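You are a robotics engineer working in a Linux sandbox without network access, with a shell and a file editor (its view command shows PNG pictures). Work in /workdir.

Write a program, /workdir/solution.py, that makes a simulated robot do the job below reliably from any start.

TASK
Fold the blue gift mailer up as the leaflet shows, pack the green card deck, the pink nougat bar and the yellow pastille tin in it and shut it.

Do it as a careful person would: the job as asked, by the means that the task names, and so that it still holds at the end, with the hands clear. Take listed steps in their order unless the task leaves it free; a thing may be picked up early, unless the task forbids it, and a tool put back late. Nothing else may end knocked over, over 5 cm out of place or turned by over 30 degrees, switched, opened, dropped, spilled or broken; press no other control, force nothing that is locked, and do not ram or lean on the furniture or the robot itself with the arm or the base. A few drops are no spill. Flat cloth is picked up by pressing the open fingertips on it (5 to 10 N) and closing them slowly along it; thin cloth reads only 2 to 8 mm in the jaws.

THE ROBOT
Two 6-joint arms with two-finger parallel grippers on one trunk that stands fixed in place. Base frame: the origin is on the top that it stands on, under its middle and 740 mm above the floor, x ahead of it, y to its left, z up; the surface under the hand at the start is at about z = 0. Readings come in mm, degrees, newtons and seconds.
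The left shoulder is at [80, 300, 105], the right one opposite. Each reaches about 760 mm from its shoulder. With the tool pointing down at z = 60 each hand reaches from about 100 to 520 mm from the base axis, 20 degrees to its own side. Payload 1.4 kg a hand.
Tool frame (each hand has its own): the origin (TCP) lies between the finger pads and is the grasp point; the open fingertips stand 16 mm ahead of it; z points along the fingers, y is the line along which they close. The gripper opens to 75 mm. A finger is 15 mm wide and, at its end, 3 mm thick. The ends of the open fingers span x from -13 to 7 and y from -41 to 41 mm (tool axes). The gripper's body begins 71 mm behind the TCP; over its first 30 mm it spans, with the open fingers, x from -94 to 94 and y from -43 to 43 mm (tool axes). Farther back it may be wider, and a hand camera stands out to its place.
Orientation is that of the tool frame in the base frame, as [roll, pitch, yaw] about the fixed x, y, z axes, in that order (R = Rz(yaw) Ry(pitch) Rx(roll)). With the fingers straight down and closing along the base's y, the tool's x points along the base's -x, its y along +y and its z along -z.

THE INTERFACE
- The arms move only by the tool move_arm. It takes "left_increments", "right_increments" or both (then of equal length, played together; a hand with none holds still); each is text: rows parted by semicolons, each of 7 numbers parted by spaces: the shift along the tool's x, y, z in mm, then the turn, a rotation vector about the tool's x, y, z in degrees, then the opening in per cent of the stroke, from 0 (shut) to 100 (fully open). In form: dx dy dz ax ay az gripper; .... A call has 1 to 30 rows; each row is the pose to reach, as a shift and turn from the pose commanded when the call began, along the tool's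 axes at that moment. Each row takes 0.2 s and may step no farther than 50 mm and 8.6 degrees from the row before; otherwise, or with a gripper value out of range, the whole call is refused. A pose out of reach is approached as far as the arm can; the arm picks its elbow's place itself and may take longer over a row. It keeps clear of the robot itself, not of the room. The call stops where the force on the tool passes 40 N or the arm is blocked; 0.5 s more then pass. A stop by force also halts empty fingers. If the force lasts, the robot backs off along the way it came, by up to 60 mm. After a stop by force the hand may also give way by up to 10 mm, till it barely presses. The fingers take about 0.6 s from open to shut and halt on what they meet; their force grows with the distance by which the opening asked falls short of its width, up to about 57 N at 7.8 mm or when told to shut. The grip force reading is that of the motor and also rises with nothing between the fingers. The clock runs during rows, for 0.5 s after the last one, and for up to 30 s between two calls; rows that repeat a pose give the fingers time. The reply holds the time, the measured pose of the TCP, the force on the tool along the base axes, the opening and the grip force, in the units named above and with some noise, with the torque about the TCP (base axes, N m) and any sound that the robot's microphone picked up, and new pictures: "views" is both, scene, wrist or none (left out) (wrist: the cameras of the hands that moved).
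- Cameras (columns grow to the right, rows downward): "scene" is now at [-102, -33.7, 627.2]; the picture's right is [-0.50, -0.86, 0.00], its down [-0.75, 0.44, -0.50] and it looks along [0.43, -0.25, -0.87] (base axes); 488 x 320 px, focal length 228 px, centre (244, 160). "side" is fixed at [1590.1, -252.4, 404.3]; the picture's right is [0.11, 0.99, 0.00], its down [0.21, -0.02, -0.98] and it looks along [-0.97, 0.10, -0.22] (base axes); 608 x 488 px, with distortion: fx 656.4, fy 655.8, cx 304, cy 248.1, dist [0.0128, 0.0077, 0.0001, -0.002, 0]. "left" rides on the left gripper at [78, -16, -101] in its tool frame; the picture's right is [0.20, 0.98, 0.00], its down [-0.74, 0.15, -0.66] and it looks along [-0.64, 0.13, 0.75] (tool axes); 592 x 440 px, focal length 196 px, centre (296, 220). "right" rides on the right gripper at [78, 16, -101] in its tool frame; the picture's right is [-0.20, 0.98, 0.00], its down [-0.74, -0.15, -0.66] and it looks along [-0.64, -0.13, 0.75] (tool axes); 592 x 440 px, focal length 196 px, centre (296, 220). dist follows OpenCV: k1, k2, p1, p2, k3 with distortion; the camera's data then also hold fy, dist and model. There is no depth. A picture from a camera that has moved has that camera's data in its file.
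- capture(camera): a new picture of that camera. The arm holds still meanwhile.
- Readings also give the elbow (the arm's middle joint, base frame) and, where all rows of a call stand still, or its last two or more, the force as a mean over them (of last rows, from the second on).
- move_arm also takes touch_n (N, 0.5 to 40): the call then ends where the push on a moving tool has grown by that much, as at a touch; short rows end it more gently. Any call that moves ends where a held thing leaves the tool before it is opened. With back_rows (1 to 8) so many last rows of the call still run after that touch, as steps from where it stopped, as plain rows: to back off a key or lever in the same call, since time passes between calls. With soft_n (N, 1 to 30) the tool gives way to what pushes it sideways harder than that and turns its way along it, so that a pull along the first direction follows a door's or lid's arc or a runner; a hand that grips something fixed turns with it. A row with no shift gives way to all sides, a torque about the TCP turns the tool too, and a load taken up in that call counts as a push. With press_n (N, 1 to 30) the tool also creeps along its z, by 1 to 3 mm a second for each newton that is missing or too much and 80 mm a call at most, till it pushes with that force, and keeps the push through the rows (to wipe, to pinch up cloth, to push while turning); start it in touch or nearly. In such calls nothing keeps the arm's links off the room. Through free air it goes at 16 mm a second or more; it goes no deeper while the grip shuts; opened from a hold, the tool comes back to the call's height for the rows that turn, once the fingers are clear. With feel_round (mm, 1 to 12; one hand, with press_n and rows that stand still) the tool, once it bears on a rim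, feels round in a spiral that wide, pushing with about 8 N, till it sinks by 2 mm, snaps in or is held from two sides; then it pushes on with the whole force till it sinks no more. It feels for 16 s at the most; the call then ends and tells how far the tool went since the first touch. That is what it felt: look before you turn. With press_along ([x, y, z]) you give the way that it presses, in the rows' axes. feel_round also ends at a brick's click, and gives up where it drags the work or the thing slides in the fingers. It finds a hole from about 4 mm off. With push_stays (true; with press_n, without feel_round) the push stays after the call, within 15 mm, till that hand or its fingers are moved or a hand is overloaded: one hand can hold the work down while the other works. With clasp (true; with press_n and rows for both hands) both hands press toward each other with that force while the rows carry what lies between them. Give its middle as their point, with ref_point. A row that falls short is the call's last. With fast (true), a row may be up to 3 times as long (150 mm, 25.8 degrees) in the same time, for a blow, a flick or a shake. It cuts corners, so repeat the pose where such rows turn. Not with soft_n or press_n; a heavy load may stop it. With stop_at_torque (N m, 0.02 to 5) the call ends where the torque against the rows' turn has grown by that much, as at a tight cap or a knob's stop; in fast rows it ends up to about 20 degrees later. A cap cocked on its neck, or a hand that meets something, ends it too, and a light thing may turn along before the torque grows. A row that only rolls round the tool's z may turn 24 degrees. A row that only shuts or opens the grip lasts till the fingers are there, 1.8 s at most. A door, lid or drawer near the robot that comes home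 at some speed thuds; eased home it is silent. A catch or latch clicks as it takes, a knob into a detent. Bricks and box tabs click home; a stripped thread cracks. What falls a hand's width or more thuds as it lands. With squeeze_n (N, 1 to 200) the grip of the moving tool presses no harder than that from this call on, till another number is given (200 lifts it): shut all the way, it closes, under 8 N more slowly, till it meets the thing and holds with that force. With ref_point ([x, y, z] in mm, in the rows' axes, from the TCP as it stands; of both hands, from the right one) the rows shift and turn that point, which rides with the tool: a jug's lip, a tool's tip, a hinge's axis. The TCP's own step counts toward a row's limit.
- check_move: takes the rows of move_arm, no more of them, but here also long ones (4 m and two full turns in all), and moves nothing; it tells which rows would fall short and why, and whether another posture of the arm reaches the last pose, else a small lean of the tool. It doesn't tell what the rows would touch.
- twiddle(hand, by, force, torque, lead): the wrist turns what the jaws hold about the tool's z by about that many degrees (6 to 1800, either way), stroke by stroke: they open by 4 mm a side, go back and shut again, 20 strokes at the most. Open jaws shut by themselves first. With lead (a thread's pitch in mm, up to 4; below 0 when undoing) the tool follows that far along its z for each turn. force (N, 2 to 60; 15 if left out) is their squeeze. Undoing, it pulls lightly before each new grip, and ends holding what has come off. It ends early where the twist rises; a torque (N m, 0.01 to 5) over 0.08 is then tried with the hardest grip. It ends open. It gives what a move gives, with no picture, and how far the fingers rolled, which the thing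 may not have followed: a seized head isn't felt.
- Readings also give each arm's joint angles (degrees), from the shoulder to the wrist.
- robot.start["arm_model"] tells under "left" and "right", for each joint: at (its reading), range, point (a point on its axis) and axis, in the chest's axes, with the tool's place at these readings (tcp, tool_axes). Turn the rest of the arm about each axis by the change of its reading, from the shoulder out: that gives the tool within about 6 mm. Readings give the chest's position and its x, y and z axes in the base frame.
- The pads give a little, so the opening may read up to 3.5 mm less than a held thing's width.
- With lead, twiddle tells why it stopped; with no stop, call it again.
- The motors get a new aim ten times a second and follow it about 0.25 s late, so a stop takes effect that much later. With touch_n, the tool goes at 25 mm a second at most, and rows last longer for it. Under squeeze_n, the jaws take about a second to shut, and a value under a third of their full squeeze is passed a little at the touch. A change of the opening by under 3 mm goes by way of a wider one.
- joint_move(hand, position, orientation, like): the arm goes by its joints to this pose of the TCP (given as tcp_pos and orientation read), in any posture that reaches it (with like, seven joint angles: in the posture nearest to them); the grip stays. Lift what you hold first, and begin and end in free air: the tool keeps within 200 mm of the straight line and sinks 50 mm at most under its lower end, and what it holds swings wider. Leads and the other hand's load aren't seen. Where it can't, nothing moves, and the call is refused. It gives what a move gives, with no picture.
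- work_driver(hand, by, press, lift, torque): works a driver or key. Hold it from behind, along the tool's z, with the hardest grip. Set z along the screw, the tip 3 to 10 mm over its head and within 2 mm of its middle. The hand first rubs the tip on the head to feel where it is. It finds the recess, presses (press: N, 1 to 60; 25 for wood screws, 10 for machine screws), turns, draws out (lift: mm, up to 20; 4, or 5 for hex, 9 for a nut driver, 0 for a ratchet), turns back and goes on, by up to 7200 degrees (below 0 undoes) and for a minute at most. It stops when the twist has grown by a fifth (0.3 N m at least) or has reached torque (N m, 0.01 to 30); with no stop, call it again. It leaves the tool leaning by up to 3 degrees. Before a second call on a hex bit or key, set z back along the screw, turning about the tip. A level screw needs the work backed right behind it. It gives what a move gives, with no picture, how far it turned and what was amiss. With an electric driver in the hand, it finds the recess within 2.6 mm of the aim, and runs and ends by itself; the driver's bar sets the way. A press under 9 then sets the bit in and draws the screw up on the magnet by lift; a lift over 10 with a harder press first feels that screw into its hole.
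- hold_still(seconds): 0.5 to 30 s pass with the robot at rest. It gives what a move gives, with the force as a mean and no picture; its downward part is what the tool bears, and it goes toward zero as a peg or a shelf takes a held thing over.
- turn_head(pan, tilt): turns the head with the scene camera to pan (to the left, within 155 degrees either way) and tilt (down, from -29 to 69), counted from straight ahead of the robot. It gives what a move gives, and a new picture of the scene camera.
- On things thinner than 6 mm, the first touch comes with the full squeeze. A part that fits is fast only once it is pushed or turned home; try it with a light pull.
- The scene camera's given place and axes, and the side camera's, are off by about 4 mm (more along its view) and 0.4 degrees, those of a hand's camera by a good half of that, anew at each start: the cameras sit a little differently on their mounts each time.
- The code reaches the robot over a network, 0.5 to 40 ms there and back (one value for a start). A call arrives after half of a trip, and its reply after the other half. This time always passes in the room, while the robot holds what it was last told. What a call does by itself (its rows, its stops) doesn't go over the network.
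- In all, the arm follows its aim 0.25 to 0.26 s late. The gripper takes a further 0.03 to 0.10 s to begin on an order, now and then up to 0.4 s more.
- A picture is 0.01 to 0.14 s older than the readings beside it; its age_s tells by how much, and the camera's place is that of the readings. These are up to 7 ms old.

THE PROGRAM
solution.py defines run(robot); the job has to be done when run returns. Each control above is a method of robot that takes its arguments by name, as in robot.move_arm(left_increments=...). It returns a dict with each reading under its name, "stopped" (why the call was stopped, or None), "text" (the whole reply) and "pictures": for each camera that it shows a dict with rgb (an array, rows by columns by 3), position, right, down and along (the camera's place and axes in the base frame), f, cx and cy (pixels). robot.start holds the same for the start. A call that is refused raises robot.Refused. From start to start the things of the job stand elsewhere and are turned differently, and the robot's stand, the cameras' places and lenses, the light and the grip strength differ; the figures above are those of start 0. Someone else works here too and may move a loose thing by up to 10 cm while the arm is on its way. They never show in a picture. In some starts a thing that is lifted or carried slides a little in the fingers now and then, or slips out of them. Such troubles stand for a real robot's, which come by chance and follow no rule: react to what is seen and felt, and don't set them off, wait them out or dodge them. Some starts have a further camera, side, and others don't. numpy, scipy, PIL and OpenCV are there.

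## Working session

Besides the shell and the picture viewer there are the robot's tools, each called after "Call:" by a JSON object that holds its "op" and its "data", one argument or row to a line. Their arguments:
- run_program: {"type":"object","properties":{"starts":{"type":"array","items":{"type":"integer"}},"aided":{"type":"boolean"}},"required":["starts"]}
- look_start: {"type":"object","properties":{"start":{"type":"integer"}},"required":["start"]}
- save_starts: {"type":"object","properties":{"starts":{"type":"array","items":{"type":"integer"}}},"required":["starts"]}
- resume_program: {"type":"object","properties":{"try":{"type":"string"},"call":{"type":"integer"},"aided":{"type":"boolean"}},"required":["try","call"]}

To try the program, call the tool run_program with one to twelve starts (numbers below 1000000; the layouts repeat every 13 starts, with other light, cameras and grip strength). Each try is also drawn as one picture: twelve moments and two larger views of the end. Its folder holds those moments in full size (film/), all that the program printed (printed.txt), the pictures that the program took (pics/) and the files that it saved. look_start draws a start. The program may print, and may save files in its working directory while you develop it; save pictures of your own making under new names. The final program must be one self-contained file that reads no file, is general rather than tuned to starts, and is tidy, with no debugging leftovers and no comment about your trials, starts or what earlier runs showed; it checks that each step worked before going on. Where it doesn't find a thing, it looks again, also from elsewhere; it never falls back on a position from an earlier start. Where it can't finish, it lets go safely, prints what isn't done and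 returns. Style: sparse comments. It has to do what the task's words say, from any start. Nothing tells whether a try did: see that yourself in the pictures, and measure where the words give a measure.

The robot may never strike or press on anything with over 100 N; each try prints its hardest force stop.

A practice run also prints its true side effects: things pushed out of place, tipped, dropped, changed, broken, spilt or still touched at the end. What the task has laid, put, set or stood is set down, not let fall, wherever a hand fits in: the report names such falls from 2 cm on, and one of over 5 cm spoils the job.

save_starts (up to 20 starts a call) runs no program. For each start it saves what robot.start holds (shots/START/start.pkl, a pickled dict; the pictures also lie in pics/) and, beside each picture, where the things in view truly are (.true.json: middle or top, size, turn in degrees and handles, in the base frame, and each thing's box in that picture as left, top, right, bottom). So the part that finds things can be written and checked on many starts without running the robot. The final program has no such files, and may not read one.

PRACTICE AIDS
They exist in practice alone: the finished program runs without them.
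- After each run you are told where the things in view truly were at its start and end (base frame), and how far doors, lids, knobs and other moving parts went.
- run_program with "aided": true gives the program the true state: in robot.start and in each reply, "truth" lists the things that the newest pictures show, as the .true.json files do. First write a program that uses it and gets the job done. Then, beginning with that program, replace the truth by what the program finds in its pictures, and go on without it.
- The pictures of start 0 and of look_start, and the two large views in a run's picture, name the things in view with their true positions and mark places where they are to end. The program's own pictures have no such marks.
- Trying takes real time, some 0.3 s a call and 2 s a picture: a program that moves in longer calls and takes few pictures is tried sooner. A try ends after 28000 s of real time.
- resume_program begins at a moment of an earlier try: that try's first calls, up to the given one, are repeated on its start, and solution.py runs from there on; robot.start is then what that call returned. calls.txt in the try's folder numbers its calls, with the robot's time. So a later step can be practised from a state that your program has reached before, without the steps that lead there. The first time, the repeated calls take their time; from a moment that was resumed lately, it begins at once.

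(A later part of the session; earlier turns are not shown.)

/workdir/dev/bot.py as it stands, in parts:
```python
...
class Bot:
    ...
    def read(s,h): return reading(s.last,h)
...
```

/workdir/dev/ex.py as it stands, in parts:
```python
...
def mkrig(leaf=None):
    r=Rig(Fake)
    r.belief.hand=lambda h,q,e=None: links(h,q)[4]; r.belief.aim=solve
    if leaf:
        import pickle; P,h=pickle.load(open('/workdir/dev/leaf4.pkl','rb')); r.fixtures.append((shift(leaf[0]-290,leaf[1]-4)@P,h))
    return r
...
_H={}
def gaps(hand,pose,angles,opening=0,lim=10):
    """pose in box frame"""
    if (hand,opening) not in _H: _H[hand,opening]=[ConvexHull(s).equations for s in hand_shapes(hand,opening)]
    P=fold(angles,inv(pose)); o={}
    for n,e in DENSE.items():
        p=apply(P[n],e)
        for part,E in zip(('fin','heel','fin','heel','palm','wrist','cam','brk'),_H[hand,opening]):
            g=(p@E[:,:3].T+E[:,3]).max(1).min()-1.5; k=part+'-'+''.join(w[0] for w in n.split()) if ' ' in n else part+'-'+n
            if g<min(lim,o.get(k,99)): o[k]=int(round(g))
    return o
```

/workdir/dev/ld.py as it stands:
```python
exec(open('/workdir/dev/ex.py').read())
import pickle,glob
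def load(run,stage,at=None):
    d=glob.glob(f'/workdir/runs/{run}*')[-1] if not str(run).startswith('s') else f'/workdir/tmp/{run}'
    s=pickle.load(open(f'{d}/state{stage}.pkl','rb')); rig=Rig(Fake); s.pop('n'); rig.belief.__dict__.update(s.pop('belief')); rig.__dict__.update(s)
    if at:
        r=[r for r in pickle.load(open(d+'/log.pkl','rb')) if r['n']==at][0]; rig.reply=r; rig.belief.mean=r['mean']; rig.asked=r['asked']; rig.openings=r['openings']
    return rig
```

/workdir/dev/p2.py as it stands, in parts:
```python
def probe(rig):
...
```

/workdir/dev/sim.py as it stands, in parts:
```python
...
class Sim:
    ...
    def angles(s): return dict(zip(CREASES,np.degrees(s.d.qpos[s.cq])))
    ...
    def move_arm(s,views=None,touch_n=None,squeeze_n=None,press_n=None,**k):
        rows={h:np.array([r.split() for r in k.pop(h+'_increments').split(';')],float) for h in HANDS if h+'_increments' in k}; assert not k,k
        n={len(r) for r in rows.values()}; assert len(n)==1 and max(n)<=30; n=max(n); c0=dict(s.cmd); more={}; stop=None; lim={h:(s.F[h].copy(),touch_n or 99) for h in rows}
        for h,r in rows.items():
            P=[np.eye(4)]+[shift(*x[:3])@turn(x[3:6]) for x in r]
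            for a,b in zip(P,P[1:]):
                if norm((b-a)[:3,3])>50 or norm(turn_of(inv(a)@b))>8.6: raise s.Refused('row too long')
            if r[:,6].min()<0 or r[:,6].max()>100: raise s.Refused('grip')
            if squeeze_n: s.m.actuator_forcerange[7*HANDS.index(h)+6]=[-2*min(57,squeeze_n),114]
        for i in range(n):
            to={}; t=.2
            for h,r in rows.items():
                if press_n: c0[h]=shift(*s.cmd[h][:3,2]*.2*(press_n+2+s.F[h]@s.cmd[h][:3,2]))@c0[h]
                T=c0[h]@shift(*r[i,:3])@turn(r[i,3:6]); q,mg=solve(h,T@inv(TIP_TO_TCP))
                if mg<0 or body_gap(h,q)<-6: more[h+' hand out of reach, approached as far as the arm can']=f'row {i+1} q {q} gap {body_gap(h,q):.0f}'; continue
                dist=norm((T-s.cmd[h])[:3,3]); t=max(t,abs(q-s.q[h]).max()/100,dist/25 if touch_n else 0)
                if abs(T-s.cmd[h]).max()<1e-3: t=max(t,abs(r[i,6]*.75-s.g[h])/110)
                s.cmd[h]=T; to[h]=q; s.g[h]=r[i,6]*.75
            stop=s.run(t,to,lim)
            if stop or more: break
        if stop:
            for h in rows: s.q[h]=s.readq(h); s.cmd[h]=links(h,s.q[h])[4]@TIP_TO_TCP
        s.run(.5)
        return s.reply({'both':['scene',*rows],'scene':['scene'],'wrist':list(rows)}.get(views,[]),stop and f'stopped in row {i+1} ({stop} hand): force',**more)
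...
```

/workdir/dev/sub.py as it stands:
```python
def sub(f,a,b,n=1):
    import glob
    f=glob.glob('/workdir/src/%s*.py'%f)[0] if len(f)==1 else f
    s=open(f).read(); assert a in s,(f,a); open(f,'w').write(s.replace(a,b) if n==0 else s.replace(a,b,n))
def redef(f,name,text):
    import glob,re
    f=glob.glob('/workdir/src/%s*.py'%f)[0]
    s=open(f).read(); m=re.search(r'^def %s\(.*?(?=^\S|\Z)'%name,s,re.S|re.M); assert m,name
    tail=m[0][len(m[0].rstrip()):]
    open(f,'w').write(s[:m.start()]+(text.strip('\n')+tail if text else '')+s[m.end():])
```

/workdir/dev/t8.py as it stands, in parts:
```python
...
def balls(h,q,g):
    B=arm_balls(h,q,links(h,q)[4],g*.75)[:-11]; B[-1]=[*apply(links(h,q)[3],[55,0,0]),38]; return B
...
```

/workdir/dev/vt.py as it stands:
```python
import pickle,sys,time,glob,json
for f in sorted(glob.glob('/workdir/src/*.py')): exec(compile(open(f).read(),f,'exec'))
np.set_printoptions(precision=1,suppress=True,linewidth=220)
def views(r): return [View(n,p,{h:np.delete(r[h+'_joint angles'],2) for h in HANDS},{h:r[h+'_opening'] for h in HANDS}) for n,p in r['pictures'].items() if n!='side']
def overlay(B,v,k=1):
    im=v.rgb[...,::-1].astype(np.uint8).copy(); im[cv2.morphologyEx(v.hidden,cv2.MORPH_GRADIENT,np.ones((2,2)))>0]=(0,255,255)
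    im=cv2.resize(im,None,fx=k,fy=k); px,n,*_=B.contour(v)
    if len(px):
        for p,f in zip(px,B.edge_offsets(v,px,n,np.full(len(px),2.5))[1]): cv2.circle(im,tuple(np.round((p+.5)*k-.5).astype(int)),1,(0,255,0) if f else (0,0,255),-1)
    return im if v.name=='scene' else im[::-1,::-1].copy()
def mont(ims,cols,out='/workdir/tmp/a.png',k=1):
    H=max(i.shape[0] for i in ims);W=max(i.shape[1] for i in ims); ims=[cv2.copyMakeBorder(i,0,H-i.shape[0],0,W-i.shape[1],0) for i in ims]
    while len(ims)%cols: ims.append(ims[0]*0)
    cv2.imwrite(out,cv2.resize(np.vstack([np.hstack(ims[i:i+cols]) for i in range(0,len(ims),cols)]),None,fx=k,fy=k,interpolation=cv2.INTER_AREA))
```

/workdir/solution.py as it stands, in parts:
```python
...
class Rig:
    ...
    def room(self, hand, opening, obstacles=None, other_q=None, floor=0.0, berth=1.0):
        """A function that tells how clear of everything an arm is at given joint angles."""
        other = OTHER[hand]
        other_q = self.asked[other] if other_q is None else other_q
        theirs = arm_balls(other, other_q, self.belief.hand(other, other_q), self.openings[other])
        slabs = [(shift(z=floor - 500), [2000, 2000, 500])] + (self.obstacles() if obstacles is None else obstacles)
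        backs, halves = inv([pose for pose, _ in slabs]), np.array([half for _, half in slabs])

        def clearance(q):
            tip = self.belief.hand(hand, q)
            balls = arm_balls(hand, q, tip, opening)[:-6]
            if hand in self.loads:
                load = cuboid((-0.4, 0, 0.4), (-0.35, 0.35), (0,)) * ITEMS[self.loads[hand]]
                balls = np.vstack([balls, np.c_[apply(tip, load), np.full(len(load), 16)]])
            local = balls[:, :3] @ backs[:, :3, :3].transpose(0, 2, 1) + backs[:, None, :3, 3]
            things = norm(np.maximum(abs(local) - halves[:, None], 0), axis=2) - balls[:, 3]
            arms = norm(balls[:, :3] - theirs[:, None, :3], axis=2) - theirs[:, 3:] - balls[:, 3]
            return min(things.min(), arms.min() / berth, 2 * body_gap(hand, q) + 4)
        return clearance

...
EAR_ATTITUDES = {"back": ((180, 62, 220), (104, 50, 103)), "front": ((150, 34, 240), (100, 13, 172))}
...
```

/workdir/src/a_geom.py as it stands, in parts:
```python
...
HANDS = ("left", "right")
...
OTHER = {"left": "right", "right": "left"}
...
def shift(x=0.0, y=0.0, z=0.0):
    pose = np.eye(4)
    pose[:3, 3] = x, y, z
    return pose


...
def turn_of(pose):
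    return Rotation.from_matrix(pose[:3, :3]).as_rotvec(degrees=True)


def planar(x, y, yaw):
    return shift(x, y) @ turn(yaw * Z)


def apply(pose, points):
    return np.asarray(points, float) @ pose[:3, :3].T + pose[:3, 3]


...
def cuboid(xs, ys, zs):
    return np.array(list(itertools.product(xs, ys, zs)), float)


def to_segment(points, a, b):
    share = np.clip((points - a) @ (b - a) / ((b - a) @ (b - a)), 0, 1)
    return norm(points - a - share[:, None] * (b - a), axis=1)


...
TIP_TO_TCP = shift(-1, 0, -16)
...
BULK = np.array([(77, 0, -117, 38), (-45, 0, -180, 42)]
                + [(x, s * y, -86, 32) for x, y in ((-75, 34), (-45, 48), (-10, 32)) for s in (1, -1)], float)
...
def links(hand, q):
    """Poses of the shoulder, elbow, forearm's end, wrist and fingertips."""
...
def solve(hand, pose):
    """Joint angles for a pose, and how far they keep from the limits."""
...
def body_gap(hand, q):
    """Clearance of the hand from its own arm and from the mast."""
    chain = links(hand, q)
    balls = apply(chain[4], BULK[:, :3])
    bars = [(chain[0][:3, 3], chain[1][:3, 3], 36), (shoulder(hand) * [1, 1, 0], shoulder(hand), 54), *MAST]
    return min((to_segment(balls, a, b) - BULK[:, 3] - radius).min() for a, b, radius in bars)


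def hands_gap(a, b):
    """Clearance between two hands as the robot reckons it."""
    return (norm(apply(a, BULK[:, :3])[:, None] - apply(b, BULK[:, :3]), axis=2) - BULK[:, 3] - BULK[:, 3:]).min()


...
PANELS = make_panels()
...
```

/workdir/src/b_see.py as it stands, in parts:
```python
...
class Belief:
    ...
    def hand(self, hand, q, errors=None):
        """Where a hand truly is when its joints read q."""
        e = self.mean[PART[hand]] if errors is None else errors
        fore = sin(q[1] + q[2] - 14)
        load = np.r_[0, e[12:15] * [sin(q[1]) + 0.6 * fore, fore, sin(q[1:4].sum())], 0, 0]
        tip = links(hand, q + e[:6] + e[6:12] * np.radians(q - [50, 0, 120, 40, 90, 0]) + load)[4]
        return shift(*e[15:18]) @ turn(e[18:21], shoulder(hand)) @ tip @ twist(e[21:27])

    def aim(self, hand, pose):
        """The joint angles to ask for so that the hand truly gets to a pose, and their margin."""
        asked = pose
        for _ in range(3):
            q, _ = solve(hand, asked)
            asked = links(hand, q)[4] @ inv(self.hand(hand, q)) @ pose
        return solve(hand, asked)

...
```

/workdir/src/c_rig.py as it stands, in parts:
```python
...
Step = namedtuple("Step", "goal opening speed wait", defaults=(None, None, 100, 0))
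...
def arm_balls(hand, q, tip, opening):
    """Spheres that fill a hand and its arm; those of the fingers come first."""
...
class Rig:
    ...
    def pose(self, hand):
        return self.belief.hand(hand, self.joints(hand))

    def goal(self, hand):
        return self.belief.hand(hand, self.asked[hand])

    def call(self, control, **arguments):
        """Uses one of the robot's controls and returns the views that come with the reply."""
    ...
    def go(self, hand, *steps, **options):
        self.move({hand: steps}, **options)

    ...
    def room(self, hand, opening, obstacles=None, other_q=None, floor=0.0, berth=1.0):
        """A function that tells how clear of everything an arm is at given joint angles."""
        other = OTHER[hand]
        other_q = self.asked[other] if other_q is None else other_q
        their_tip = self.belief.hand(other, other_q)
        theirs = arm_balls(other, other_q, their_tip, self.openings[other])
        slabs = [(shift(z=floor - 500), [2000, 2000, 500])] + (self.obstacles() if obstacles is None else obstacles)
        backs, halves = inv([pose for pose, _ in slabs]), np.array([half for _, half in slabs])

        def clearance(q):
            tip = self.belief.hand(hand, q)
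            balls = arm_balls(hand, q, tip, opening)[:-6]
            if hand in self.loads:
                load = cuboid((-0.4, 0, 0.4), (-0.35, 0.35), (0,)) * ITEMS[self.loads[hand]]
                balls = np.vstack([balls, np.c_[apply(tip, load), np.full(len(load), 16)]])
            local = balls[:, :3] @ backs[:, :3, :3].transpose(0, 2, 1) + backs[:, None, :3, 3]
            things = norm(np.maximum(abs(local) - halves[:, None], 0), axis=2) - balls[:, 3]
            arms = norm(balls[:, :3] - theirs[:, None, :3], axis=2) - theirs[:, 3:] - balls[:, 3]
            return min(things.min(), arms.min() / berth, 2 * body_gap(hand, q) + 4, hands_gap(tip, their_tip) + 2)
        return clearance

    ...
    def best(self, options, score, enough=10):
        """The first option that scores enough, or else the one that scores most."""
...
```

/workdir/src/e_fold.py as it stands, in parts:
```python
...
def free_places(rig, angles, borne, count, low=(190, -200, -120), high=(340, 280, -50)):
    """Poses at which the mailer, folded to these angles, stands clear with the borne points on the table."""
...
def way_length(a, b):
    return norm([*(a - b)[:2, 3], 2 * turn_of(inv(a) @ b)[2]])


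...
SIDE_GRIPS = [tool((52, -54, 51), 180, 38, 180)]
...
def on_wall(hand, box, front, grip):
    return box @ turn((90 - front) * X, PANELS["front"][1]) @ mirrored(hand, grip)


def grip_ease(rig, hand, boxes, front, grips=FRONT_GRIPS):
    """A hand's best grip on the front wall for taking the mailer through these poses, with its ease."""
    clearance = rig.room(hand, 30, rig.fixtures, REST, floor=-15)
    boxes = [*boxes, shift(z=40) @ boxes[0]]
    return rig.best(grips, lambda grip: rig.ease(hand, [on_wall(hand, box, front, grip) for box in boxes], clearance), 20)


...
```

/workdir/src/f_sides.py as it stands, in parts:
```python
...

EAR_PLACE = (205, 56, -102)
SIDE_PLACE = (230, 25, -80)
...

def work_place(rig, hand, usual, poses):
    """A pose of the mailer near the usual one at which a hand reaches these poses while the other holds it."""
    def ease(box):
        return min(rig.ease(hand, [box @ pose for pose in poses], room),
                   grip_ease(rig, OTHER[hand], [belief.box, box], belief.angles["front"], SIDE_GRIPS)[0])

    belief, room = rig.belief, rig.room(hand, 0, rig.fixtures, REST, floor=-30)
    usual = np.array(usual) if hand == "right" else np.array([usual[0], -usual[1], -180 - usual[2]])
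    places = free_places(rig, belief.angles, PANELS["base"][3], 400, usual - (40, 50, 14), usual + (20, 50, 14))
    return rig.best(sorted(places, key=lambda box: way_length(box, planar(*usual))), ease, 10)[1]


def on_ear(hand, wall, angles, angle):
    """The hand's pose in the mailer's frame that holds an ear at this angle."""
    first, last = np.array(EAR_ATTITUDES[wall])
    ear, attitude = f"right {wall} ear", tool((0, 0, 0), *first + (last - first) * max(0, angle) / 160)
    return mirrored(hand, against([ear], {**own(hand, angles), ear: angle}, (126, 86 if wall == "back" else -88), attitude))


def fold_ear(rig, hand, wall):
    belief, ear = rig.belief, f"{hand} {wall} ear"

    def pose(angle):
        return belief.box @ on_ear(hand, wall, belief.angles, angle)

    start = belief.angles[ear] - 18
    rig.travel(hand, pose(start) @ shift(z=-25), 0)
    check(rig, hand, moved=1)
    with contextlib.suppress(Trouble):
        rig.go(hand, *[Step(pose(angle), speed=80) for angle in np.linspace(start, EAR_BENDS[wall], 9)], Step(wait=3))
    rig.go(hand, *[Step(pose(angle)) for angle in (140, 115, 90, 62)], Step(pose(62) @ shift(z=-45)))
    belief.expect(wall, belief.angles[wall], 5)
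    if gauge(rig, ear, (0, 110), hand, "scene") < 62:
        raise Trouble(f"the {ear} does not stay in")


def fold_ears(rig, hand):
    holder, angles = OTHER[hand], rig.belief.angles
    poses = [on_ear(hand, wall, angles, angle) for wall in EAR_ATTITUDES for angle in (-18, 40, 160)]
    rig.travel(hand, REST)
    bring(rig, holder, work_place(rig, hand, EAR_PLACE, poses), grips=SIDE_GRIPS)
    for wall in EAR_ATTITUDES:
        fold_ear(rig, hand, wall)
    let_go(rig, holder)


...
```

```bash
cd /workdir && cat > tmp/q.py <<'E'
exec(open('/workdir/dev/ld.py').read())
from scipy.optimize import least_squares
D=pickle.load(open(glob.glob('runs/041*/probe.pkl')[0],'rb'))
S=[];F=[];o=[]
for ql,qs,t in D:
    m=re.findall(r'row (\d+): the arm would meet the other',t); o.append(int(m[0]) if m else 0)
    if m: S.append(inv(links('left',ql)[4])@links('right',qs[max(0,int(m[0])-2)])[4])
print(o); S=np.array(S); rng=np.random.default_rng(0); R=[]
for k in range(20):
    r=least_squares(lambda p:np.r_[norm(S[:,:3,:3]@p[:3]+S[:,:3,3]-p[3:6],axis=1)-p[6],.01*p[6]],np.r_[rng.normal([-45,0,-90]*2,50),60],loss='soft_l1'); R.append((r.cost,r.x,np.median(abs(r.fun))))
for x in sorted(R,key=lambda x:x[0])[:4]: print(*x)
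E
python tmp/q.py
```

```text
[20, 20, 19, 16, 18, 28, 0, 21, 19, 0, 22, 16, 19, 0, 23, 17, 27, 26, 0, 30, 21, 23, 22, 20, 0, 17, 13, 21, 17, 16, 23, 0, 0, 0, 25, 23, 0, 20, 30, 16, 19, 0, 0, 18, 0, 19, 19, 18, 14, 20, 0, 0, 21, 27, 25, 0, 18, 19, 25, 26, 13, 19, 19, 16, 22, 0, 17, 0, 16, 19, 16, 24, 18, 21, 0, 15, 0, 21, 18, 12, 0, 19, 0, 16, 0, 21, 17, 29, 16, 24, 0, 16, 17, 17, 0, 16, 0, 23, 16, 17, 14, 24, 0, 16, 19, 0, 25, 16, 0, 0, 26, 26, 16, 19, 28, 20, 12, 21]
173.06627851307206 [ -38.5  -12.  -216.5 -137.2    3.2  -46.1   63.1] 2.072298267386657
173.06627852463745 [ -38.5  -12.  -216.5 -137.2    3.2  -46.1   63.1] 2.0722877649775597
173.06627853014032 [ -38.5  -12.  -216.5 -137.2    3.2  -46.1   63.1] 2.072227233153882
173.06627853380863 [ -38.5  -12.  -216.5 -137.2    3.2  -46.1   63.1] 2.0722983877350174
```

```bash
cd /workdir && cat > tmp/q.py <<'E'
exec(open('/workdir/dev/ld.py').read())
from scipy.optimize import least_squares
D=pickle.load(open(glob.glob('runs/041*/probe.pkl')[0],'rb'))
Q=[]
for ql,qs,t in D:
    m=re.findall(r'row (\d+): the arm would meet the other arm; short by ([\d.]+) mm and ([\d.]+)',t)
    if m:
        k=int(m[0][0])-1; a,b=links('right',qs[k])[4]@TIP_TO_TCP,links('right',qs[k-1])[4]@TIP_TO_TCP; dm,da=norm((a-b)[:3,3]),norm(turn_of(inv(a)@b))
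        back=(float(m[0][1])*dm+float(m[0][2])*da)/(dm*dm+da*da); Q.append(qs[k]-back*(qs[k]-qs[k-1]))
rng=np.random.default_rng(0); CL=links('left',ql)
for fr in (4,3,1):
  S=np.array([inv(CL[4])@links('right',q)[fr] for q in Q]); R=[]
  for k in range(20):
    r=least_squares(lambda p:np.r_[norm(S[:,:3,:3]@p[:3]+S[:,:3,3]-p[3:6],axis=1)-p[6],.01*p[6]],np.r_[rng.normal([[-45,0,-90],[0,0,0],0,[-60,0,200]][4-fr]+[-45,0,-90],50),60],loss='cauchy'); R.append((r.cost,r.x,np.median(abs(r.fun))))
  for x in sorted(R,key=lambda x:x[0])[:5:2]: print(fr,*x)
print(apply(inv(CL[4]),links('right',Q[0])[3][:3,3]), (inv(CL[4])@links('right',Q[0])[3])[:3,:3])
E
python tmp/q.py
```

```text
4 68.92066407756839 [ -42.8   -2.3 -221.5  -81.3  -16.9  -87.3  133.3] 1.469380749404337
4 68.9206640886432 [ -42.8   -2.3 -221.5  -81.3  -16.9  -87.3  133.3] 1.469152462676007
4 68.92066412002964 [ -42.8   -2.3 -221.5  -81.3  -16.9  -87.3  133.3] 1.4693932610121152
3 4.543508366889576 [ 203.4 5555.1 -114.8 -384.8   52.3  170.2 5593.2] 0.06673735701770056
3 4.543509388545624 [ 203.4 5552.6 -114.8 -384.8   52.3  170.3 5590.7] 0.06676727367130297
3 34.63920755974325 [-82.9 -10.4  14.  -67.9  34.2 -78.8  47.1] 0.6603356601176102
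1 0.7122032293015702 [  14.3  -20.2   12.3 -374.5   32.5  136.1  140.2] 0.0389920066731122
1 0.7122032332705549 [  14.3  -20.2   12.3 -374.5   32.5  136.1  140.2] 0.038989167447113005
1 0.7122032357530848 [  14.3  -20.2   12.3 -374.5   32.5  136.1  140.2] 0.03898760075756513
[-163.2   36.8   -0.9] [[-0.6 -0.1  0.8]
 [-0.1 -1.  -0.2]
 [ 0.8 -0.2  0.5]]
```

```bash
cd /workdir && sed -i '/^rng=/,$d' tmp/q.py && cat >> tmp/q.py <<'E'
Q=np.array(Q); print(Q.mean(0),Q.std(0).round(2).tolist(),ql); print(np.linalg.svd(Q-Q.mean(0))[2][-1].round(3).tolist()); print(sorted(round(max(q[0] for q in qs),1) for _,qs,t in D if 'every' in t)[-5:])
for r in('036',): x=pickle.load(open(glob.glob(f'runs/{r}*/log.pkl')[0],'rb'))[-1]; print(x['left_joint angles'],x['right_joint angles'])
D=pickle.load(open('runs/037_start0/probe.pkl','rb'))
for n,(qm,ql,ol,orr,qs,t) in enumerate(D):
    m=re.findall(r'row (\d+): the arm would meet the other',t)
    if m: print(n,round(qs[int(m[0])-1][0]),end='; ')
E
python tmp/q.py
```

```text
[ 75.7   4.  131.1  23.1 134.4 -13.2] [2.04, 1.2, 3.19, 8.18, 6.14, 9.84] [ 57.1 -41.8 150.1  33.7  68.9 -41.3]
[-0.389, -0.818, -0.377, -0.151, 0.121, 0.019]
[np.float64(78.9), np.float64(80.1), np.float64(80.7), np.float64(82.6), np.float64(84.9)]
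[80.3, -12.7, 0.0, 145.2, 4.0, 125.8, -3.4] [73.5, -19.8, 0.0, 134.9, 55.6, 99.1, -23.8]
0 38; 9 36; 20 40; 21 32; 26 30; 27 40; 35 21; 38 38; 41 35; 42 47; 43 23; 44 19; 48 40; 50 50; 52 43; 58 46; 60 36; 66 36; 73 49; 74 39; 76 62; 77 18; 80 37; 81 43; 85 39; 88 48; 90 48; 96 31; 97 41; 100 47; 102 37; 103 64; 105 38; 113 40; 116 31; 118 49; 155 72; 157 73; 255 63; 308 40; 343 76; 
```

```bash
cd /workdir && cat > tmp/q.py <<'E'
exec(open('/workdir/dev/ld.py').read())
A=[]
for n,(qm,ql,ol,orr,qs,t) in enumerate(pickle.load(open('runs/037_start0/probe.pkl','rb'))):
    m=re.findall(r'row (\d+): the arm would meet the other',t)
    if 'every' in t: A+=[(qm,ol,orr,qs[-1],0,n)]
    elif m and int(m[0])>2: A.append((qm,ol,orr,qs[int(m[0])-3],1,n))
for ql,qs,t in pickle.load(open(glob.glob('runs/041*/probe.pkl')[0],'rb'))[:20]:
    m=re.findall(r'row (\d+): the arm would meet the other',t); A.append((ql,0,0,qs[int(m[0])-2] if m else qs[-1],bool(m),500))
L=pickle.load(open('runs/036_start3/log.pkl','rb'))[-1]; A.append((np.delete(L['left_joint angles'],2),0,0,np.delete(L['right_joint angles'],2),1,600))
hit=np.array([a[4] for a in A])>0; N=np.array([a[5] for a in A])
F={h:np.array([links(h,a[k]) for a in A]) for h,k in(('left',0),('right',3))}
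B={h:np.array([arm_balls(h,a[k],links(h,a[k])[4],a[o]) for a in A]) for h,k,o in(('left',0,1),('right',3,2))}
for fr,mid in((4,(-40,0,-110)),(3,(0,0,-30)),(1,(-60,0,220))):
  for hs in (HANDS,['left'],['right']):
    R=[]
    for c in cuboid(*[np.arange(-120,121,20)]*3)+mid:
        d=np.min([(norm((F[h][:,fr,:3,:3]@c+F[h][:,fr,:3,3])[:,None]-B[OTHER[h]][...,:3],axis=2)-B[OTHER[h]][...,3]).min(1) for h in hs],0)
        r=np.sort(d[~hit])[2]; R.append(((d[hit]<r+4).sum(),c,r,N[hit][d[hit]<r+4]))
    x=max(R,key=lambda x:x[0]); print(fr,hs,hit.sum(),*x)
E
python tmp/q.py
```

```text
4 ('left', 'right') 55 36 [-120.   60. -210.] 45.391109769792905 [  9  21  27  35  41  43  44  48  58  60  66  77  80  81  85  90  96 100 102 105 113 116 118 500 500 500 500 500 500 500 500 500 500 500 500 500]
4 ['left'] 55 23 [-120.   40. -190.] 33.02995414799698 [  9  20  21  35  38  41  43  44  48  52  58  60  66  77  80  96 100 102 103 105 113 116 118]
4 ['right'] 55 18 [-120.   60. -210.] 46.84513497219436 [ 27  81  85  90 100 500 500 500 500 500 500 500 500 500 500 500 500 500]
3 ('left', 'right') 55 29 [-100.    0.   10.] 11.07105519616811 [ 35  41  44  48  50  60  66  77 100 102 105 116 155 157 255 343 500 500 500 500 500 500 500 500 500 500 500 500 500]
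3 ['left'] 55 18 [-100.    0.   10.] 23.950936027849288 [  9  20  21  35  38  41  43  44  48  60  66  77  80 100 102 105 113 116]
3 ['right'] 55 24 [-100.   40.   10.] 16.192883674211558 [ 42  50  73  81  88  90 100 308 500 500 500 500 500 500 500 500 500 500 500 500 500 500 500 500]
1 ('left', 'right') 55 21 [  0. -20. 340.] 22.752159014789953 [ 20  21  35  38  41  43  44  48  52  58  77  80  96 100 102 103 105 113 116 118 255]
1 ['left'] 55 22 [-20.   0. 340.] 37.82037246372263 [  9  20  21  35  41  43  44  48  52  58  60  66  77  80  96 100 102 103 105 113 116 118]
1 ['right'] 55 20 [-80.  20. 300.] 75.03298099930595 [ 42  50  73  81  88  90 155 157 308 343 500 500 500 500 500 500 500 500 500 500]
```

```bash
cd /workdir && sed -i '/^for fr,mid/,$d' tmp/q.py && cat >> tmp/q.py <<'E'
def dist(fr,c): return np.min([(norm((F[h][:,fr,:3,:3]@c+F[h][:,fr,:3,3])[:,None]-B[OTHER[h]][...,:3],axis=2)-B[OTHER[h]][...,3]).min(1) for h in HANDS],0)
hg=np.array([hands_gap(a,b) for a,b in zip(F['left'][:,4],F['right'][:,4])])
ag=(norm(B['left'][:,:,None,:3]-B['right'][:,None,:,:3],axis=3)-B['left'][:,:,None,3]-B['right'][:,None,:,3]).min((1,2))
d=dist(3,np.array([-85,0,12]))
print([(int(n),int(a),int(b),int(c)) for n,a,b,c in zip(N[hit],d[hit],hg[hit],ag[hit])]); print(np.sort(d[~hit])[:25])
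c=links('right',[40.1,-44.7,166.8,3,79,9.1]); print(to_segment(apply(c[3],[(48,0,0),(0,0,-74),(20,0,-35)]),c[0][:3,3],c[1][:3,3]))
E
python tmp/q.py
```

```text
[(9, 32, -6, 17), (20, 20, 7, 21), (21, 22, -2, 1), (27, 63, 16, 34), (35, 9, 1, 22), (38, 23, 11, 22), (41, 15, -6, 15), (42, 31, 4, 14), (43, 13, 7, 22), (44, 6, 22, 44), (48, 15, 19, 28), (50, 20, 15, 49), (52, 30, 1, -5), (58, 40, 19, 45), (60, 10, -1, 25), (66, 24, -2, 30), (73, 46, -14, 9), (76, 29, -3, 24), (77, 7, 17, 39), (80, 27, 15, 14), (81, 29, 27, 39), (85, 56, 14, 35), (88, 23, 0, 33), (90, 23, 18, 37), (96, 29, 8, 13), (97, 63, -6, 21), (100, 17, 20, 42), (102, 15, 7, 33), (103, 36, -11, 14), (105, 15, 1, 17), (113, 33, 15, 28), (116, 19, 15, 39), (118, 34, 9, 36), (155, 3, 6, 30), (157, 15, 1, 36), (255, 15, -2, 37), (308, 39, 20, 34), (343, 17, -1, -1), (500, 20, 42, 61), (500, 18, 46, 53), (500, 19, 44, 52), (500, 15, 41, 58), (500, 16, 28, 45), (500, 20, 50, 63), (500, 21, 42, 58), (500, 23, 47, 64), (500, 16, 41, 54), (500, 17, 50, 58), (500, 21, 37, 51), (500, 13, 47, 60), (500, 19, 45, 63), (500, 16, 37, 43), (500, 27, 42, 55), (500, 22, 36, 45), (600, 67, 1, 25)]
[ 9.3 14.3 15.4 19.4 21.7 24.6 27.9 28.3 29.1 30.  32.6 32.7 33.  33.9 33.9 34.  34.7 34.7 35.7 35.8 36.3 36.4 37.4 38.  38.4]
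[ 90.6 114.4 101.6]
```

```bash
cd /workdir && python - <<'E'
import pickle,glob,numpy as np
S=set()
for f in glob.glob('runs/0[23]*/log.pkl'):
    try: L=pickle.load(open(f,'rb'))
    except Exception: continue
    for r in L:
        for h in('left','right'):
            if isinstance(r,dict) and h+'_joint angles' in r and r[h+'_joint angles'][3]>160: S.add(tuple(int(round(x/2)*2) for x in np.delete(r[h+'_joint angles'],2)))
print(sorted(S,key=lambda q:-q[2])[:14])
E
du -sh runs tmp; df -h . | tail -1
```

```text
[(44, -54, 164, 8, 78, 14), (50, -52, 162, 12, 82, -4)]
1.1G	runs
89M	tmp
/dev/vda        252G  2.6G   79G   4% /
```

```bash
cd /workdir && python - <<'E'
exec(open('dev/sub.py').read())
sub('a','''    balls = apply(chain[4], BULK[:, :3])
''','''    balls, sizes = np.vstack([apply(chain[4], BULK[:, :3]), apply(chain[3], 48 * X)]), np.r_[BULK[:, 3], 54]
''')
sub('a','- BULK[:, 3] - radius).min() for a, b, radius in bars','- sizes - radius).min() for a, b, radius in bars')
sub('a','''def hands_gap(a, b):
    """Clearance between two hands as the robot reckons it."""
    return (norm(apply(a, BULK[:, :3])[:, None] - apply(b, BULK[:, :3]), axis=2) - BULK[:, 3] - BULK[:, 3:]).min()
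''','''def guard_balls(hand, q):
    """Spheres round a hand and its wrist that the robot keeps off those of the other arm."""
    chain = links(hand, q)
    return np.vstack([np.c_[apply(chain[4], BULK[:, :3]), BULK[:, 3]], [*apply(chain[3], (-85, 0, 12)), 10]])


def balls_gap(a, b):
    return (norm(a[:, None, :3] - b[:, :3], axis=2) - a[:, 3:] - b[:, 3]).min()
''')
sub('c','''        their_tip = self.belief.hand(other, other_q)
        theirs = arm_balls(other, other_q, their_tip, self.openings[other])
''','''        theirs = arm_balls(other, other_q, self.belief.hand(other, other_q), self.openings[other])
        guard = guard_balls(other, other_q)
''')
sub('c','''            arms = norm(balls[:, :3] - theirs[:, None, :3], axis=2) - theirs[:, 3:] - balls[:, 3]
''','')
sub('c','''arms.min() / berth, 2 * body_gap(hand, q) + 4, hands_gap(tip, their_tip) + 2)''','''balls_gap(balls, theirs) / berth, 2 * body_gap(hand, q) + 4,
                       balls_gap(guard_balls(hand, q), guard) + 2)''')
redef('f','work_place','''
def work_place(rig, hand, usual, poses):
    """A pose of the mailer near the usual one at which a hand reaches these poses while the other holds it."""
    def ease(box):
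        least, grip = grip_ease(rig, holder, [box], belief.angles["front"], SIDE_GRIPS)
        held = belief.aim(holder, on_wall(holder, box, belief.angles["front"], grip))[0]
        return min(least, rig.ease(hand, [box @ pose for pose in poses], rig.room(hand, 0, rig.fixtures, held, -30)))

    belief, holder = rig.belief, OTHER[hand]
    usual = np.array(usual) if hand == "right" else np.array([usual[0], -usual[1], -180 - usual[2]])
    places = free_places(rig, belief.angles, PANELS["base"][3], 300, usual - (40, 50, 14), usual + (20, 50, 14))
    return rig.best(sorted(places, key=lambda box: way_length(box, planar(*usual))), ease, 14)[1]
''')
sub('f','Step(pose(62) @ shift(z=-45))','Step(pose(62) @ shift(z=-25))')
sub('f','''    poses = [on_ear(hand, wall, angles, angle) for wall in EAR_ATTITUDES for angle in (-18, 40, 160)]
''','''    poses = [on_ear(hand, wall, angles, angle) @ shift(z=-back) for wall, most in EAR_BENDS.items()
             for angle, back in ((-18, 25), (62, 25), (most, 0))]
''')
sub('dev/ex.py','def gaps(','def hands_gap(a,b): return (norm(apply(a,BULK[:,:3])[:,None]-apply(b,BULK[:,:3]),axis=2)-BULK[:,3]-BULK[:,3:]).min()\ndef gaps(')
sub('dev/sim.py',"if mg<0 or body_gap(h,q)<-6: more[h+' hand out of reach, approached as far as the arm can']=f'row {i+1} q {q} gap {body_gap(h,q):.0f}'","gg=balls_gap(guard_balls(h,q),guard_balls(OTHER[h],s.q[OTHER[h]]))\n                if mg<0 or body_gap(h,q)<-6 or gg<-2: more[h+' hand out of reach, approached as far as the arm can']=f'row {i+1} q {q} gap {body_gap(h,q):.0f} other {gg:.0f}'")
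E
cat > tmp/q.py <<'E'
exec(open('/workdir/dev/ld.py').read())
print(balls_gap(guard_balls('left',[57.1,-41.8,150.1,33.7,69,-41.3]),guard_balls('right',[74.8,3.3,132.8,19.9,133.3,-15.7])))
rig=mkrig(); A={'front':76,'back':62}
for p in [(205,56,-102),(205,30,-102),(225,40,-95),(225,60,-90),(200,60,-90),(240,60,-100)]:
    box=planar(*p); held=solve('left',on_wall('left',box,76,SIDE_GRIPS[0]))[0]; room=rig.room('right',0,rig.fixtures,held,-30)
    print(p,int(grip_ease(rig,'left',[box],76,SIDE_GRIPS)[0]),[int(rig.ease('right',[box@on_ear('right',w,A,a)@shift(z=-b)],room)) for w,m in EAR_BENDS.items() for a,b in((-18,25),(62,25),(110,0),(m,0))])
E
python tmp/q.py
```

```text
0.25320079800906825
(205, 56, -102) 14 [37, 11, 51, 12, 15, 33, 16, -7]
(205, 30, -102) 27 [37, -19, 42, 12, 26, 58, 32, 14]
(225, 40, -95) 21 [48, 25, 43, 22, 30, 69, 52, 22]
(225, 60, -90) 1 [48, 33, 49, 28, 37, 75, 52, 22]
(200, 60, -90) -22 [49, 27, 46, 23, 36, 71, 45, 22]
(240, 60, -100) 22 [53, 26, 53, 18, 19, 57, 50, 22]
```

```bash
cd /workdir && sed -i 's/EAR_PLACE = (205, 56, -102)/EAR_PLACE = (228, 45, -96)/' src/f_sides.py; ./mk 5 7 040_start3 moves=1
```

```text
resume at call 162
```

Call:
{"op": "resume_program", "data": {
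  "try": "040_start3",
  "call": 162,
  "aided": true
}}

```text
start 3: the program ran to its end; ended at 399 s after 57 calls; force stops 0; side effects: gift box right inner is still touched; picture: runs/042_start3/film.png
truly, at the start (base frame, mm): blue gift mailer middle [184.0, 52.0, 2.0], turned -112.0 degrees; green card deck middle [422.0, 190.0, 8.0], turned 55.0 degrees; blue gift mailer inside top [188.0, 50.0, 3.0], turned -112.0 degrees; pink nougat bar middle [229.0, -412.0, 8.0], turned 85.0 degrees; yellow pastille tin middle [254.0, -214.0, 8.0], turned 125.0 degrees; mailer leaflet middle [428.0, -342.0, 133.0], turned -94.0 degrees; blue gift mailer left inner wall middle [262.0, 246.0, 2.0], turned to 0.0 degrees (shut 90.0, open 0.0); blue gift mailer left wall top middle [248.0, 209.0, 2.0], turned to 0.0 degrees (shut 90.0, open 0.0); blue gift mailer right lid wing middle [309.0, -116.0, 2.0], turned to 0.0 degrees (shut 90.0, open 0.0); blue gift mailer left back ear middle [309.0, 124.0, 2.0], turned to 0.0 degrees (shut 90.0, open 0.0); blue gift mailer left outer wall middle [233.0, 172.0, 2.0], turned to -0.0 degrees (shut 90.0, open 0.0); blue gift mailer left lid wing middle [391.0, 86.0, 2.0], turned to 0.0 degrees (shut 90.0, open 0.0); blue gift mailer right back ear middle [224.0, -87.0, 2.0], turned to 0.0 degrees (shut 90.0, open 0.0); blue gift mailer right inner wall middle [106.0, -142.0, 2.0], turned to 0.0 degrees (shut 90.0, open 0.0); blue gift mailer right wall top middle [121.0, -106.0, 2.0], turned to 0.0 degrees (shut 90.0, open 0.0); blue gift mailer left front ear middle [144.0, 191.0, 2.0], turned to -0.0 degrees (shut 90.0, open 0.0)
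truly, at the end (base frame, mm): blue gift mailer middle [239.0, 16.0, 2.0], turned -87.0 degrees; green card deck middle [424.0, 365.0, 8.0], turned 120.0 degrees; blue gift mailer inside top [243.0, 16.0, 3.0], turned -87.0 degrees; pink nougat bar middle [229.0, -412.0, 8.0], turned 85.0 degrees; yellow pastille tin middle [73.0, -467.0, 8.0], turned 0.0 degrees; blue gift mailer right inner wall middle [244.0, -74.0, 79.0], turned to 63.4 degrees (shut 90.0, open 0.0); blue gift mailer right front ear middle [206.0, -78.0, 41.0], turned to 85.7 degrees (shut 90.0, open 0.0); blue gift mailer right wall top middle [247.0, -110.0, 69.0], turned to 43.7 degrees (shut 90.0, open 0.0); blue gift mailer left front ear middle [195.0, 106.0, 41.0], turned to 84.5 degrees (shut 90.0, open 0.0); blue gift mailer right outer wall middle [246.0, -94.0, 34.0], turned to 61.9 degrees (shut 90.0, open 0.0); blue gift mailer front wall middle [177.0, 12.0, 37.0], turned to 77.2 degrees (shut 90.0, open 0.0); blue gift mailer right back ear middle [295.0, -74.0, 44.0], turned to 81.7 degrees (shut 90.0, open 0.0); blue gift mailer left back ear middle [284.0, 111.0, 44.0], turned to 85.0 degrees (shut 90.0, open 0.0); blue gift mailer left outer wall middle [231.0, 146.0, 2.0], turned to 0.3 degrees (shut 90.0, open 0.0); blue gift mailer right lid wing middle [360.0, -86.0, 111.0], turned to 0.7 degrees (shut 90.0, open 0.0); blue gift mailer back wall middle [311.0, 20.0, 33.0], turned to 60.6 degrees (shut 90.0, open 0.0)
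truly, parts that move: blue gift mailer left inner wall turns from 90 (shut) to 0 (open) degrees: 0 at the start, 0 to 0.1 on the way, 0 at the end; blue gift mailer left wall top turns from 90 (shut) to 0 (open) degrees: 0 at the start, -0.1 to 0 on the way, -0.1 at the end; blue gift mailer right lid wing turns from 90 (shut) to 0 (open) degrees: 0 at the start, 0 to 0.8 on the way, 0.7 at the end; blue gift mailer left back ear turns from 90 (shut) to 0 (open) degrees: 0 at the start, 0 to 150.3 on the way, 85 at the end; blue gift mailer left outer wall turns from 90 (shut) to 0 (open) degrees: -0 at the start, -0 to 8.7 on the way, 0.3 at the end; blue gift mailer left lid wing turns from 90 (shut) to 0 (open) degrees: 0 at the start, 0 to 1.4 on the way, 1.3 at the end; blue gift mailer right back ear turns from 90 (shut) to 0 (open) degrees: 0 at the start, 0 to 152.9 on the way, 81.7 at the end; blue gift mailer right inner wall turns from 90 (shut) to 0 (open) degrees: 0 at the start, 0 to 111.1 on the way, 63.4 at the end
```

```bash
cd /workdir && ./so 042 5 100 190 | grep -v '^ *m .* 0$'
```

```text
== 5 fold the right ears in
> fold_ears right call 162 t303
 m 163 t308 r d[0 1 1] F[-1 1 -1] o33.7 | 213 -59 2 -84 0 F76 B61 lfe85 lbe85
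 > work_place right (228,45,-96) .. call 163 t308
 < work_place [212. 69. 0. -99.]
 > bring left [212. 69. 0. -99.] call 163 t308
 fit 165 l 0.94 box [213.5 -53.3 -83.5] err [0.5 5.7 0.5] z2 t0 F 78/76 B 61/61 lfe 92/85 lbe 85/85
 m 166 t318 l d[1 0 -1] F[0 0 0] o2.6 | 213 -59 2 -84 0 F78
 m 167 t321 l d[1 -2 0] F[1 0 0] o2.6 | 211 63 3 -100 1
 fit 169 sl 0.94 box [212.2 68.7 -99.2] err [1.2 5.7 0.8] z3 t1 F 80/77 B 61/61 lfe 92/85 lbe 87/85
 > fold_ear right back call 169 t321
 m 170 t326 r d[0 0 0] F[0 -1 2] o0.0 | 211 63 3 -100 1
 fit 171 r 0.97 box [212. 67.2 -99.1] err [1. 4.2 0.9] z3 t1 F 78/77 B 61/61 lfe 91/85 lbe 87/85
 m 172 t332 r d[1 -4 -2] F[-2 1 1] o0.0 | 210 67 2 -99 0 B66 rbe112
 m 173 t337 r d[0 -2 0] F[-1 -1 0] o0.0 | 211 67 2 -99 0 B57 rbe153
 m 174 t342 r d[1 0 1] F[1 2 0] o0.0 | 211 67 2 -99 0 rbe87
 fit 176 rs 0.95 box [210.6 70.1 -98.5] err [-0.4 3.1 0.5] z2 t0 F 78/78 B 57/57 lfe 89/85 lbe 87/85 rbe 88/87
 > fold_ear right front call 176 t342
 fit 178 r 0.66 box [210.7 70.6 -98.7] err [-0.3 3.6 0.3] z2 t0 F 77/78 B 57/57 lfe 88/85 lbe 86/85 rbe 88/87
 fit 179 rs 0.74 box [210.9 71.9 -98.9] err [-0.1 4.9 0.1] z2 t0 F 77/78 B 57/57 lfe 88/85 lbe 86/85 rbe 88/87
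 fit 179 rs 0.73 box [210.8 71.9 -98.8] err [-0.2 4.9 0.2] z2 t0 F 77/78 B 57/57 lfe 88/85 lbe 86/85 rbe 88/87
 m 180 t354 r d[0 -8 -2] F[1 -3 0] o0.0 | 214 68 2 -99 0 rfe152
 m 181 t356 r d[-2 0 -1] F[0 0 -2] o0.0 | 213 67 2 -99 0 rfe86
 fit 183 rs 0.95 box [210.8 71.7 -98.5] err [-2.2 4.7 0.5] z2 t0 F 76/78 B 57/58 lfe 88/85 lbe 87/85 rfe 88/86 rbe 88/87
== done 5 call 184 t358 cpu6
== 6 raise the right wall
> raise_side right call 184 t358
 > work_place right (230,25,-80) ([268. -10. 32. -95.],[203. -10. 56. -95.],[81. -10. 92. -94.]) call 184 t358
 < work_place [237. 24. 0. -86.]
 > bring left [237. 24. 0. -86.] ([236. 25. 15. -86.]) ([52. -54. 51. 0.]) call 185 t360
 fit 187 l 0.95 box [212.2 72.9 -98.7] err [0.2 5.9 0.3] z2 t0 F 76/77 B 58/58 lfe 87/85 lbe 87/85 rfe 89/86 rbe 89/87
 m 188 t365 l d[1 -2 0] F[-2 0 0] o2.6 | 213 66 2 -99 0 F76 B58
 fit 191 sl 0.96 box [237.8 23.9 -85.7] err [-1.2 6.9 0.3] z2 t0 F 76/75 B 58/59 lfe 86/85 lbe 87/85 rfe 89/86 rbe 89/87
 m 193 t372 l d[3 -2 0] F[-1 -1 2] o2.6 | 239 19 16 -86 9 lo9
 m 194 t374 r d[-2 -2 -1] F[1 -2 -1] o0.0 | 239 19 16 -86 9 ro2
 m 195 t378 l d[3 -4 1] F[0 2 1] o2.6 r d[1 -1 -1] F[0 -2 0] o71.5 | 240 16 2 -86 0 lo1 rfe107 rbe98 ro94 rt12 ri10
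 fit 198 slr 0.92 box [239.4 21.7 -85. ] err [-0.6 5.7 1. ] z2 t0 F 76/75 B 59/59 lfe 87/84 lbe 87/85 rfe 90/107 rbe 90/98 ro 93/94 rt 13/12 ri 12/10
 m 199 t379 l d[3 -1 0] F[-2 4 5] o2.6 | 240 19 2 -86 0 F88 rbe91 ro91 rt15 ri13
== done 6 call 199 t379 cpu1
== 7 roll the right wall
> roll_side right call 199 t379
 m 200 t380 r d[-2 0 0] F[0 -2 -2] o71.5 | 240 19 2 -86 0 rfe96 rt18
 m 201 t381 r d[-1 0 0] F[1 -1 0] o71.5 | 240 19 2 -86 0 rfe93 rt33
 m 202 t383 r d[-1 -1 1] F[0 -2 0] o70.6 | 241 19 2 -86 0 rfe91 rt46
 m 203 t384 r d[-1 0 2] F[0 -1 2] o73.0 | 241 19 2 -86 0 rt56 ri17
 m 204 t386 r d[0 1 1] F[-1 -3 0] o70.2 | 241 19 2 -86 0 rt68 ri19
 m 205 t388 r d[1 1 1] F[-1 0 1] o64.2 | 241 19 2 -86 0 rfe90 rt73 ri30
 m 206 t389 r d[1 1 2] F[1 1 3] o57.0 | 241 19 2 -86 0 rbe93 rt75 ri44
 m 207 t389 r d[1 0 1] F[0 -1 2] o48.4 | 241 19 2 -86 0 B60 rbe90 ro88 ri60
 m 208 t390 r d[1 0 2] F[2 2 2] o37.2 | 240 19 2 -86 0 ri77
 m 209 t391 r d[2 2 2] F[2 3 2] o28.6 | 240 18 2 -86 0 rt72 ri88
 m 210 t392 r d[3 4 1] F[-2 0 2] o18.0 | 241 18 2 -86 0 ri100
 m 211 t394 r d[2 1 1] F[-1 0 2] o8.8 | 241 18 2 -86 0 rt69 ri111
 m 215 t396 r d[-1 -1 -1] F[1 -1 -1] o49.9 | 239 16 2 -87 0 rfe87 rbe82 ro64 rt44 ri64
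 fit 218 slr 0.65 box [240.1 22.5 -85. ] err [1.1 6.5 2. ] z2 t0 F 90/89 B 70/61 lfe 87/84 lbe 87/85 rfe 90/87 rbe 90/82 ro 90/64 rt 90/44 ri 90/64
 fit 218 slr 0.94 box [239.6 20.5 -85.6] err [0.6 4.5 1.4] z2 t0 F 91/89 B 60/61 lfe 87/84 lbe 86/85 rfe 90/87 rbe 90/82 ro 91/64 rt 90/44 ri 90/64
 m 219 t400 l d[1 -2 -2] F[0 1 -1] o33.7 | 239 16 2 -87 0 F77 ro62
== done 7 call 219 t400 cpu1
ALL DONE
end t399.5 {} box [239.6 20.5 -85.6] err [0.6 4.5 1.4] z2 t0 F 91/77 B 60/61 lfe 87/84 lbe 86/85 rfe 90/86 rbe 90/82 ro 91/62 rt 90/44 ri 90/63
items ([424.0, 365.0, 8.0], 120.0, 0) ([229.0, -412.0, 8.0], 85.0, 0) ([73.0, -467.0, 8.0], 0.0, 0)
```

```bash
cd /workdir && cat > dev/x_creep.py <<'E'


def probe(rig):
    for _ in range(4): rig.call("hold_still", seconds=30)
    rig.go("right", Step(opening=70, wait=0.6), Step(rig.goal("right") @ shift(z=-130)))
    rig.go("right", Step(wait=3))
    rig.call("hold_still", seconds=20)
    rig.go("right", Step(wait=1))
STAGES = [("probe", probe)] * 9
E
./mk 7 7 042_start3 at=211 x=dev/x_creep.py moves=1
```

```text
resume at call 211
```

Call:
{"op": "resume_program", "data": {
  "try": "042_start3",
  "call": 211,
  "aided": true
}}

```text
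start 3: the program ran to its end; ended at 545 s after 8 calls; force stops 0; side effects: gift box front is still touched; picture: runs/043_start3/film.png
truly, at the start (base frame, mm): blue gift mailer middle [184.0, 52.0, 2.0], turned -112.0 degrees; green card deck middle [422.0, 190.0, 8.0], turned 55.0 degrees; blue gift mailer inside top [188.0, 50.0, 3.0], turned -112.0 degrees; pink nougat bar middle [229.0, -412.0, 8.0], turned 85.0 degrees; yellow pastille tin middle [254.0, -214.0, 8.0], turned 125.0 degrees; mailer leaflet middle [428.0, -342.0, 133.0], turned -94.0 degrees; blue gift mailer left inner wall middle [262.0, 246.0, 2.0], turned to 0.0 degrees (shut 90.0, open 0.0); blue gift mailer left wall top middle [248.0, 209.0, 2.0], turned to 0.0 degrees (shut 90.0, open 0.0); blue gift mailer right lid wing middle [309.0, -116.0, 2.0], turned to 0.0 degrees (shut 90.0, open 0.0); blue gift mailer left back ear middle [309.0, 124.0, 2.0], turned to 0.0 degrees (shut 90.0, open 0.0); blue gift mailer left outer wall middle [233.0, 172.0, 2.0], turned to -0.0 degrees (shut 90.0, open 0.0); blue gift mailer left lid wing middle [391.0, 86.0, 2.0], turned to 0.0 degrees (shut 90.0, open 0.0); blue gift mailer right back ear middle [224.0, -87.0, 2.0], turned to 0.0 degrees (shut 90.0, open 0.0); blue gift mailer right inner wall middle [106.0, -142.0, 2.0], turned to 0.0 degrees (shut 90.0, open 0.0); blue gift mailer right wall top middle [121.0, -106.0, 2.0], turned to 0.0 degrees (shut 90.0, open 0.0); blue gift mailer left front ear middle [144.0, 191.0, 2.0], turned to -0.0 degrees (shut 90.0, open 0.0)
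truly, at the end (base frame, mm): blue gift mailer middle [240.0, 17.0, 2.0], turned -86.0 degrees; green card deck middle [424.0, 365.0, 8.0], turned 120.0 degrees; blue gift mailer inside top [244.0, 18.0, 3.0], turned -86.0 degrees; pink nougat bar middle [229.0, -412.0, 8.0], turned 85.0 degrees; yellow pastille tin middle [73.0, -467.0, 8.0], turned 0.0 degrees; blue gift mailer left front ear middle [203.0, 107.0, 37.0], turned to 84.4 degrees (shut 90.0, open 0.0); blue gift mailer front wall middle [186.0, 14.0, 38.0], turned to 89.1 degrees (shut 90.0, open 0.0); blue gift mailer right inner wall middle [247.0, -89.0, 76.0], turned to 70.5 degrees (shut 90.0, open 0.0); blue gift mailer left outer wall middle [231.0, 147.0, 2.0], turned to 0.2 degrees (shut 90.0, open 0.0); blue gift mailer left back ear middle [281.0, 112.0, 43.0], turned to 84.9 degrees (shut 90.0, open 0.0); blue gift mailer right front ear middle [216.0, -76.0, 37.0], turned to 85.7 degrees (shut 90.0, open 0.0); blue gift mailer right wall top middle [250.0, -123.0, 61.0], turned to 40.7 degrees (shut 90.0, open 0.0); blue gift mailer left wall top middle [229.0, 187.0, 2.0], turned to -0.1 degrees (shut 90.0, open 0.0); blue gift mailer back wall middle [309.0, 22.0, 35.0], turned to 65.4 degrees (shut 90.0, open 0.0); blue gift mailer right outer wall middle [248.0, -99.0, 30.0], turned to 49.7 degrees (shut 90.0, open 0.0); blue gift mailer right back ear middle [294.0, -73.0, 43.0], turned to 79.7 degrees (shut 90.0, open 0.0)
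truly, parts that move: blue gift mailer left inner wall turns from 90 (shut) to 0 (open) degrees: 0 at the start, 0 to 0.1 on the way, 0 at the end; blue gift mailer left wall top turns from 90 (shut) to 0 (open) degrees: 0 at the start, -0.1 to 0 on the way, -0.1 at the end; blue gift mailer right lid wing turns from 90 (shut) to 0 (open) degrees: 0 at the start, 0 to 0.8 on the way, 0.8 at the end; blue gift mailer left back ear turns from 90 (shut) to 0 (open) degrees: 0 at the start, 0 to 85.1 on the way, 84.9 at the end; blue gift mailer left outer wall turns from 90 (shut) to 0 (open) degrees: -0 at the start, -0 to 8.7 on the way, 0.2 at the end; blue gift mailer left lid wing turns from 90 (shut) to 0 (open) degrees: 0 at the start, 0 to 1.4 on the way, 1.3 at the end; blue gift mailer right back ear turns from 90 (shut) to 0 (open) degrees: 0 at the start, 0 to 152.9 on the way, 79.7 at the end; blue gift mailer right inner wall turns from 90 (shut) to 0 (open) degrees: 0 at the start, 0 to 117.1 on the way, 70.5 at the end
```

```bash
cd /workdir && ./so 043 7 100 190
```

```text
== 7 probe
m 216 t519 r d[-1 0 -1] F[1 2 1] o70.0 | 240 18 2 -86 0 F89 B65 lfe84 lbe85 rfe86 rbe80 ro50 rt41 ri70
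m 217 t523 r d[-1 0 -1] F[1 0 0] o70.0 | 240 18 2 -86 0
m 219 t545 r d[-1 0 -1] F[0 0 0] o70.0 | 240 17 2 -86 0
== done 7 call 219 t545 cpu0
ALL DONE
end t545.0 {} box [239.4 21.7 -85. ] err [-0.6 4.7 1. ] z2 t0 F 89/89 B 59/65 lfe 87/84 lbe 87/85 rfe 90/86 rbe 90/80 ro 93/50 rt 13/41 ri 12/70
items ([424.0, 365.0, 8.0], 120.0, 0) ([229.0, -412.0, 8.0], 85.0, 0) ([73.0, -467.0, 8.0], 0.0, 0)
```

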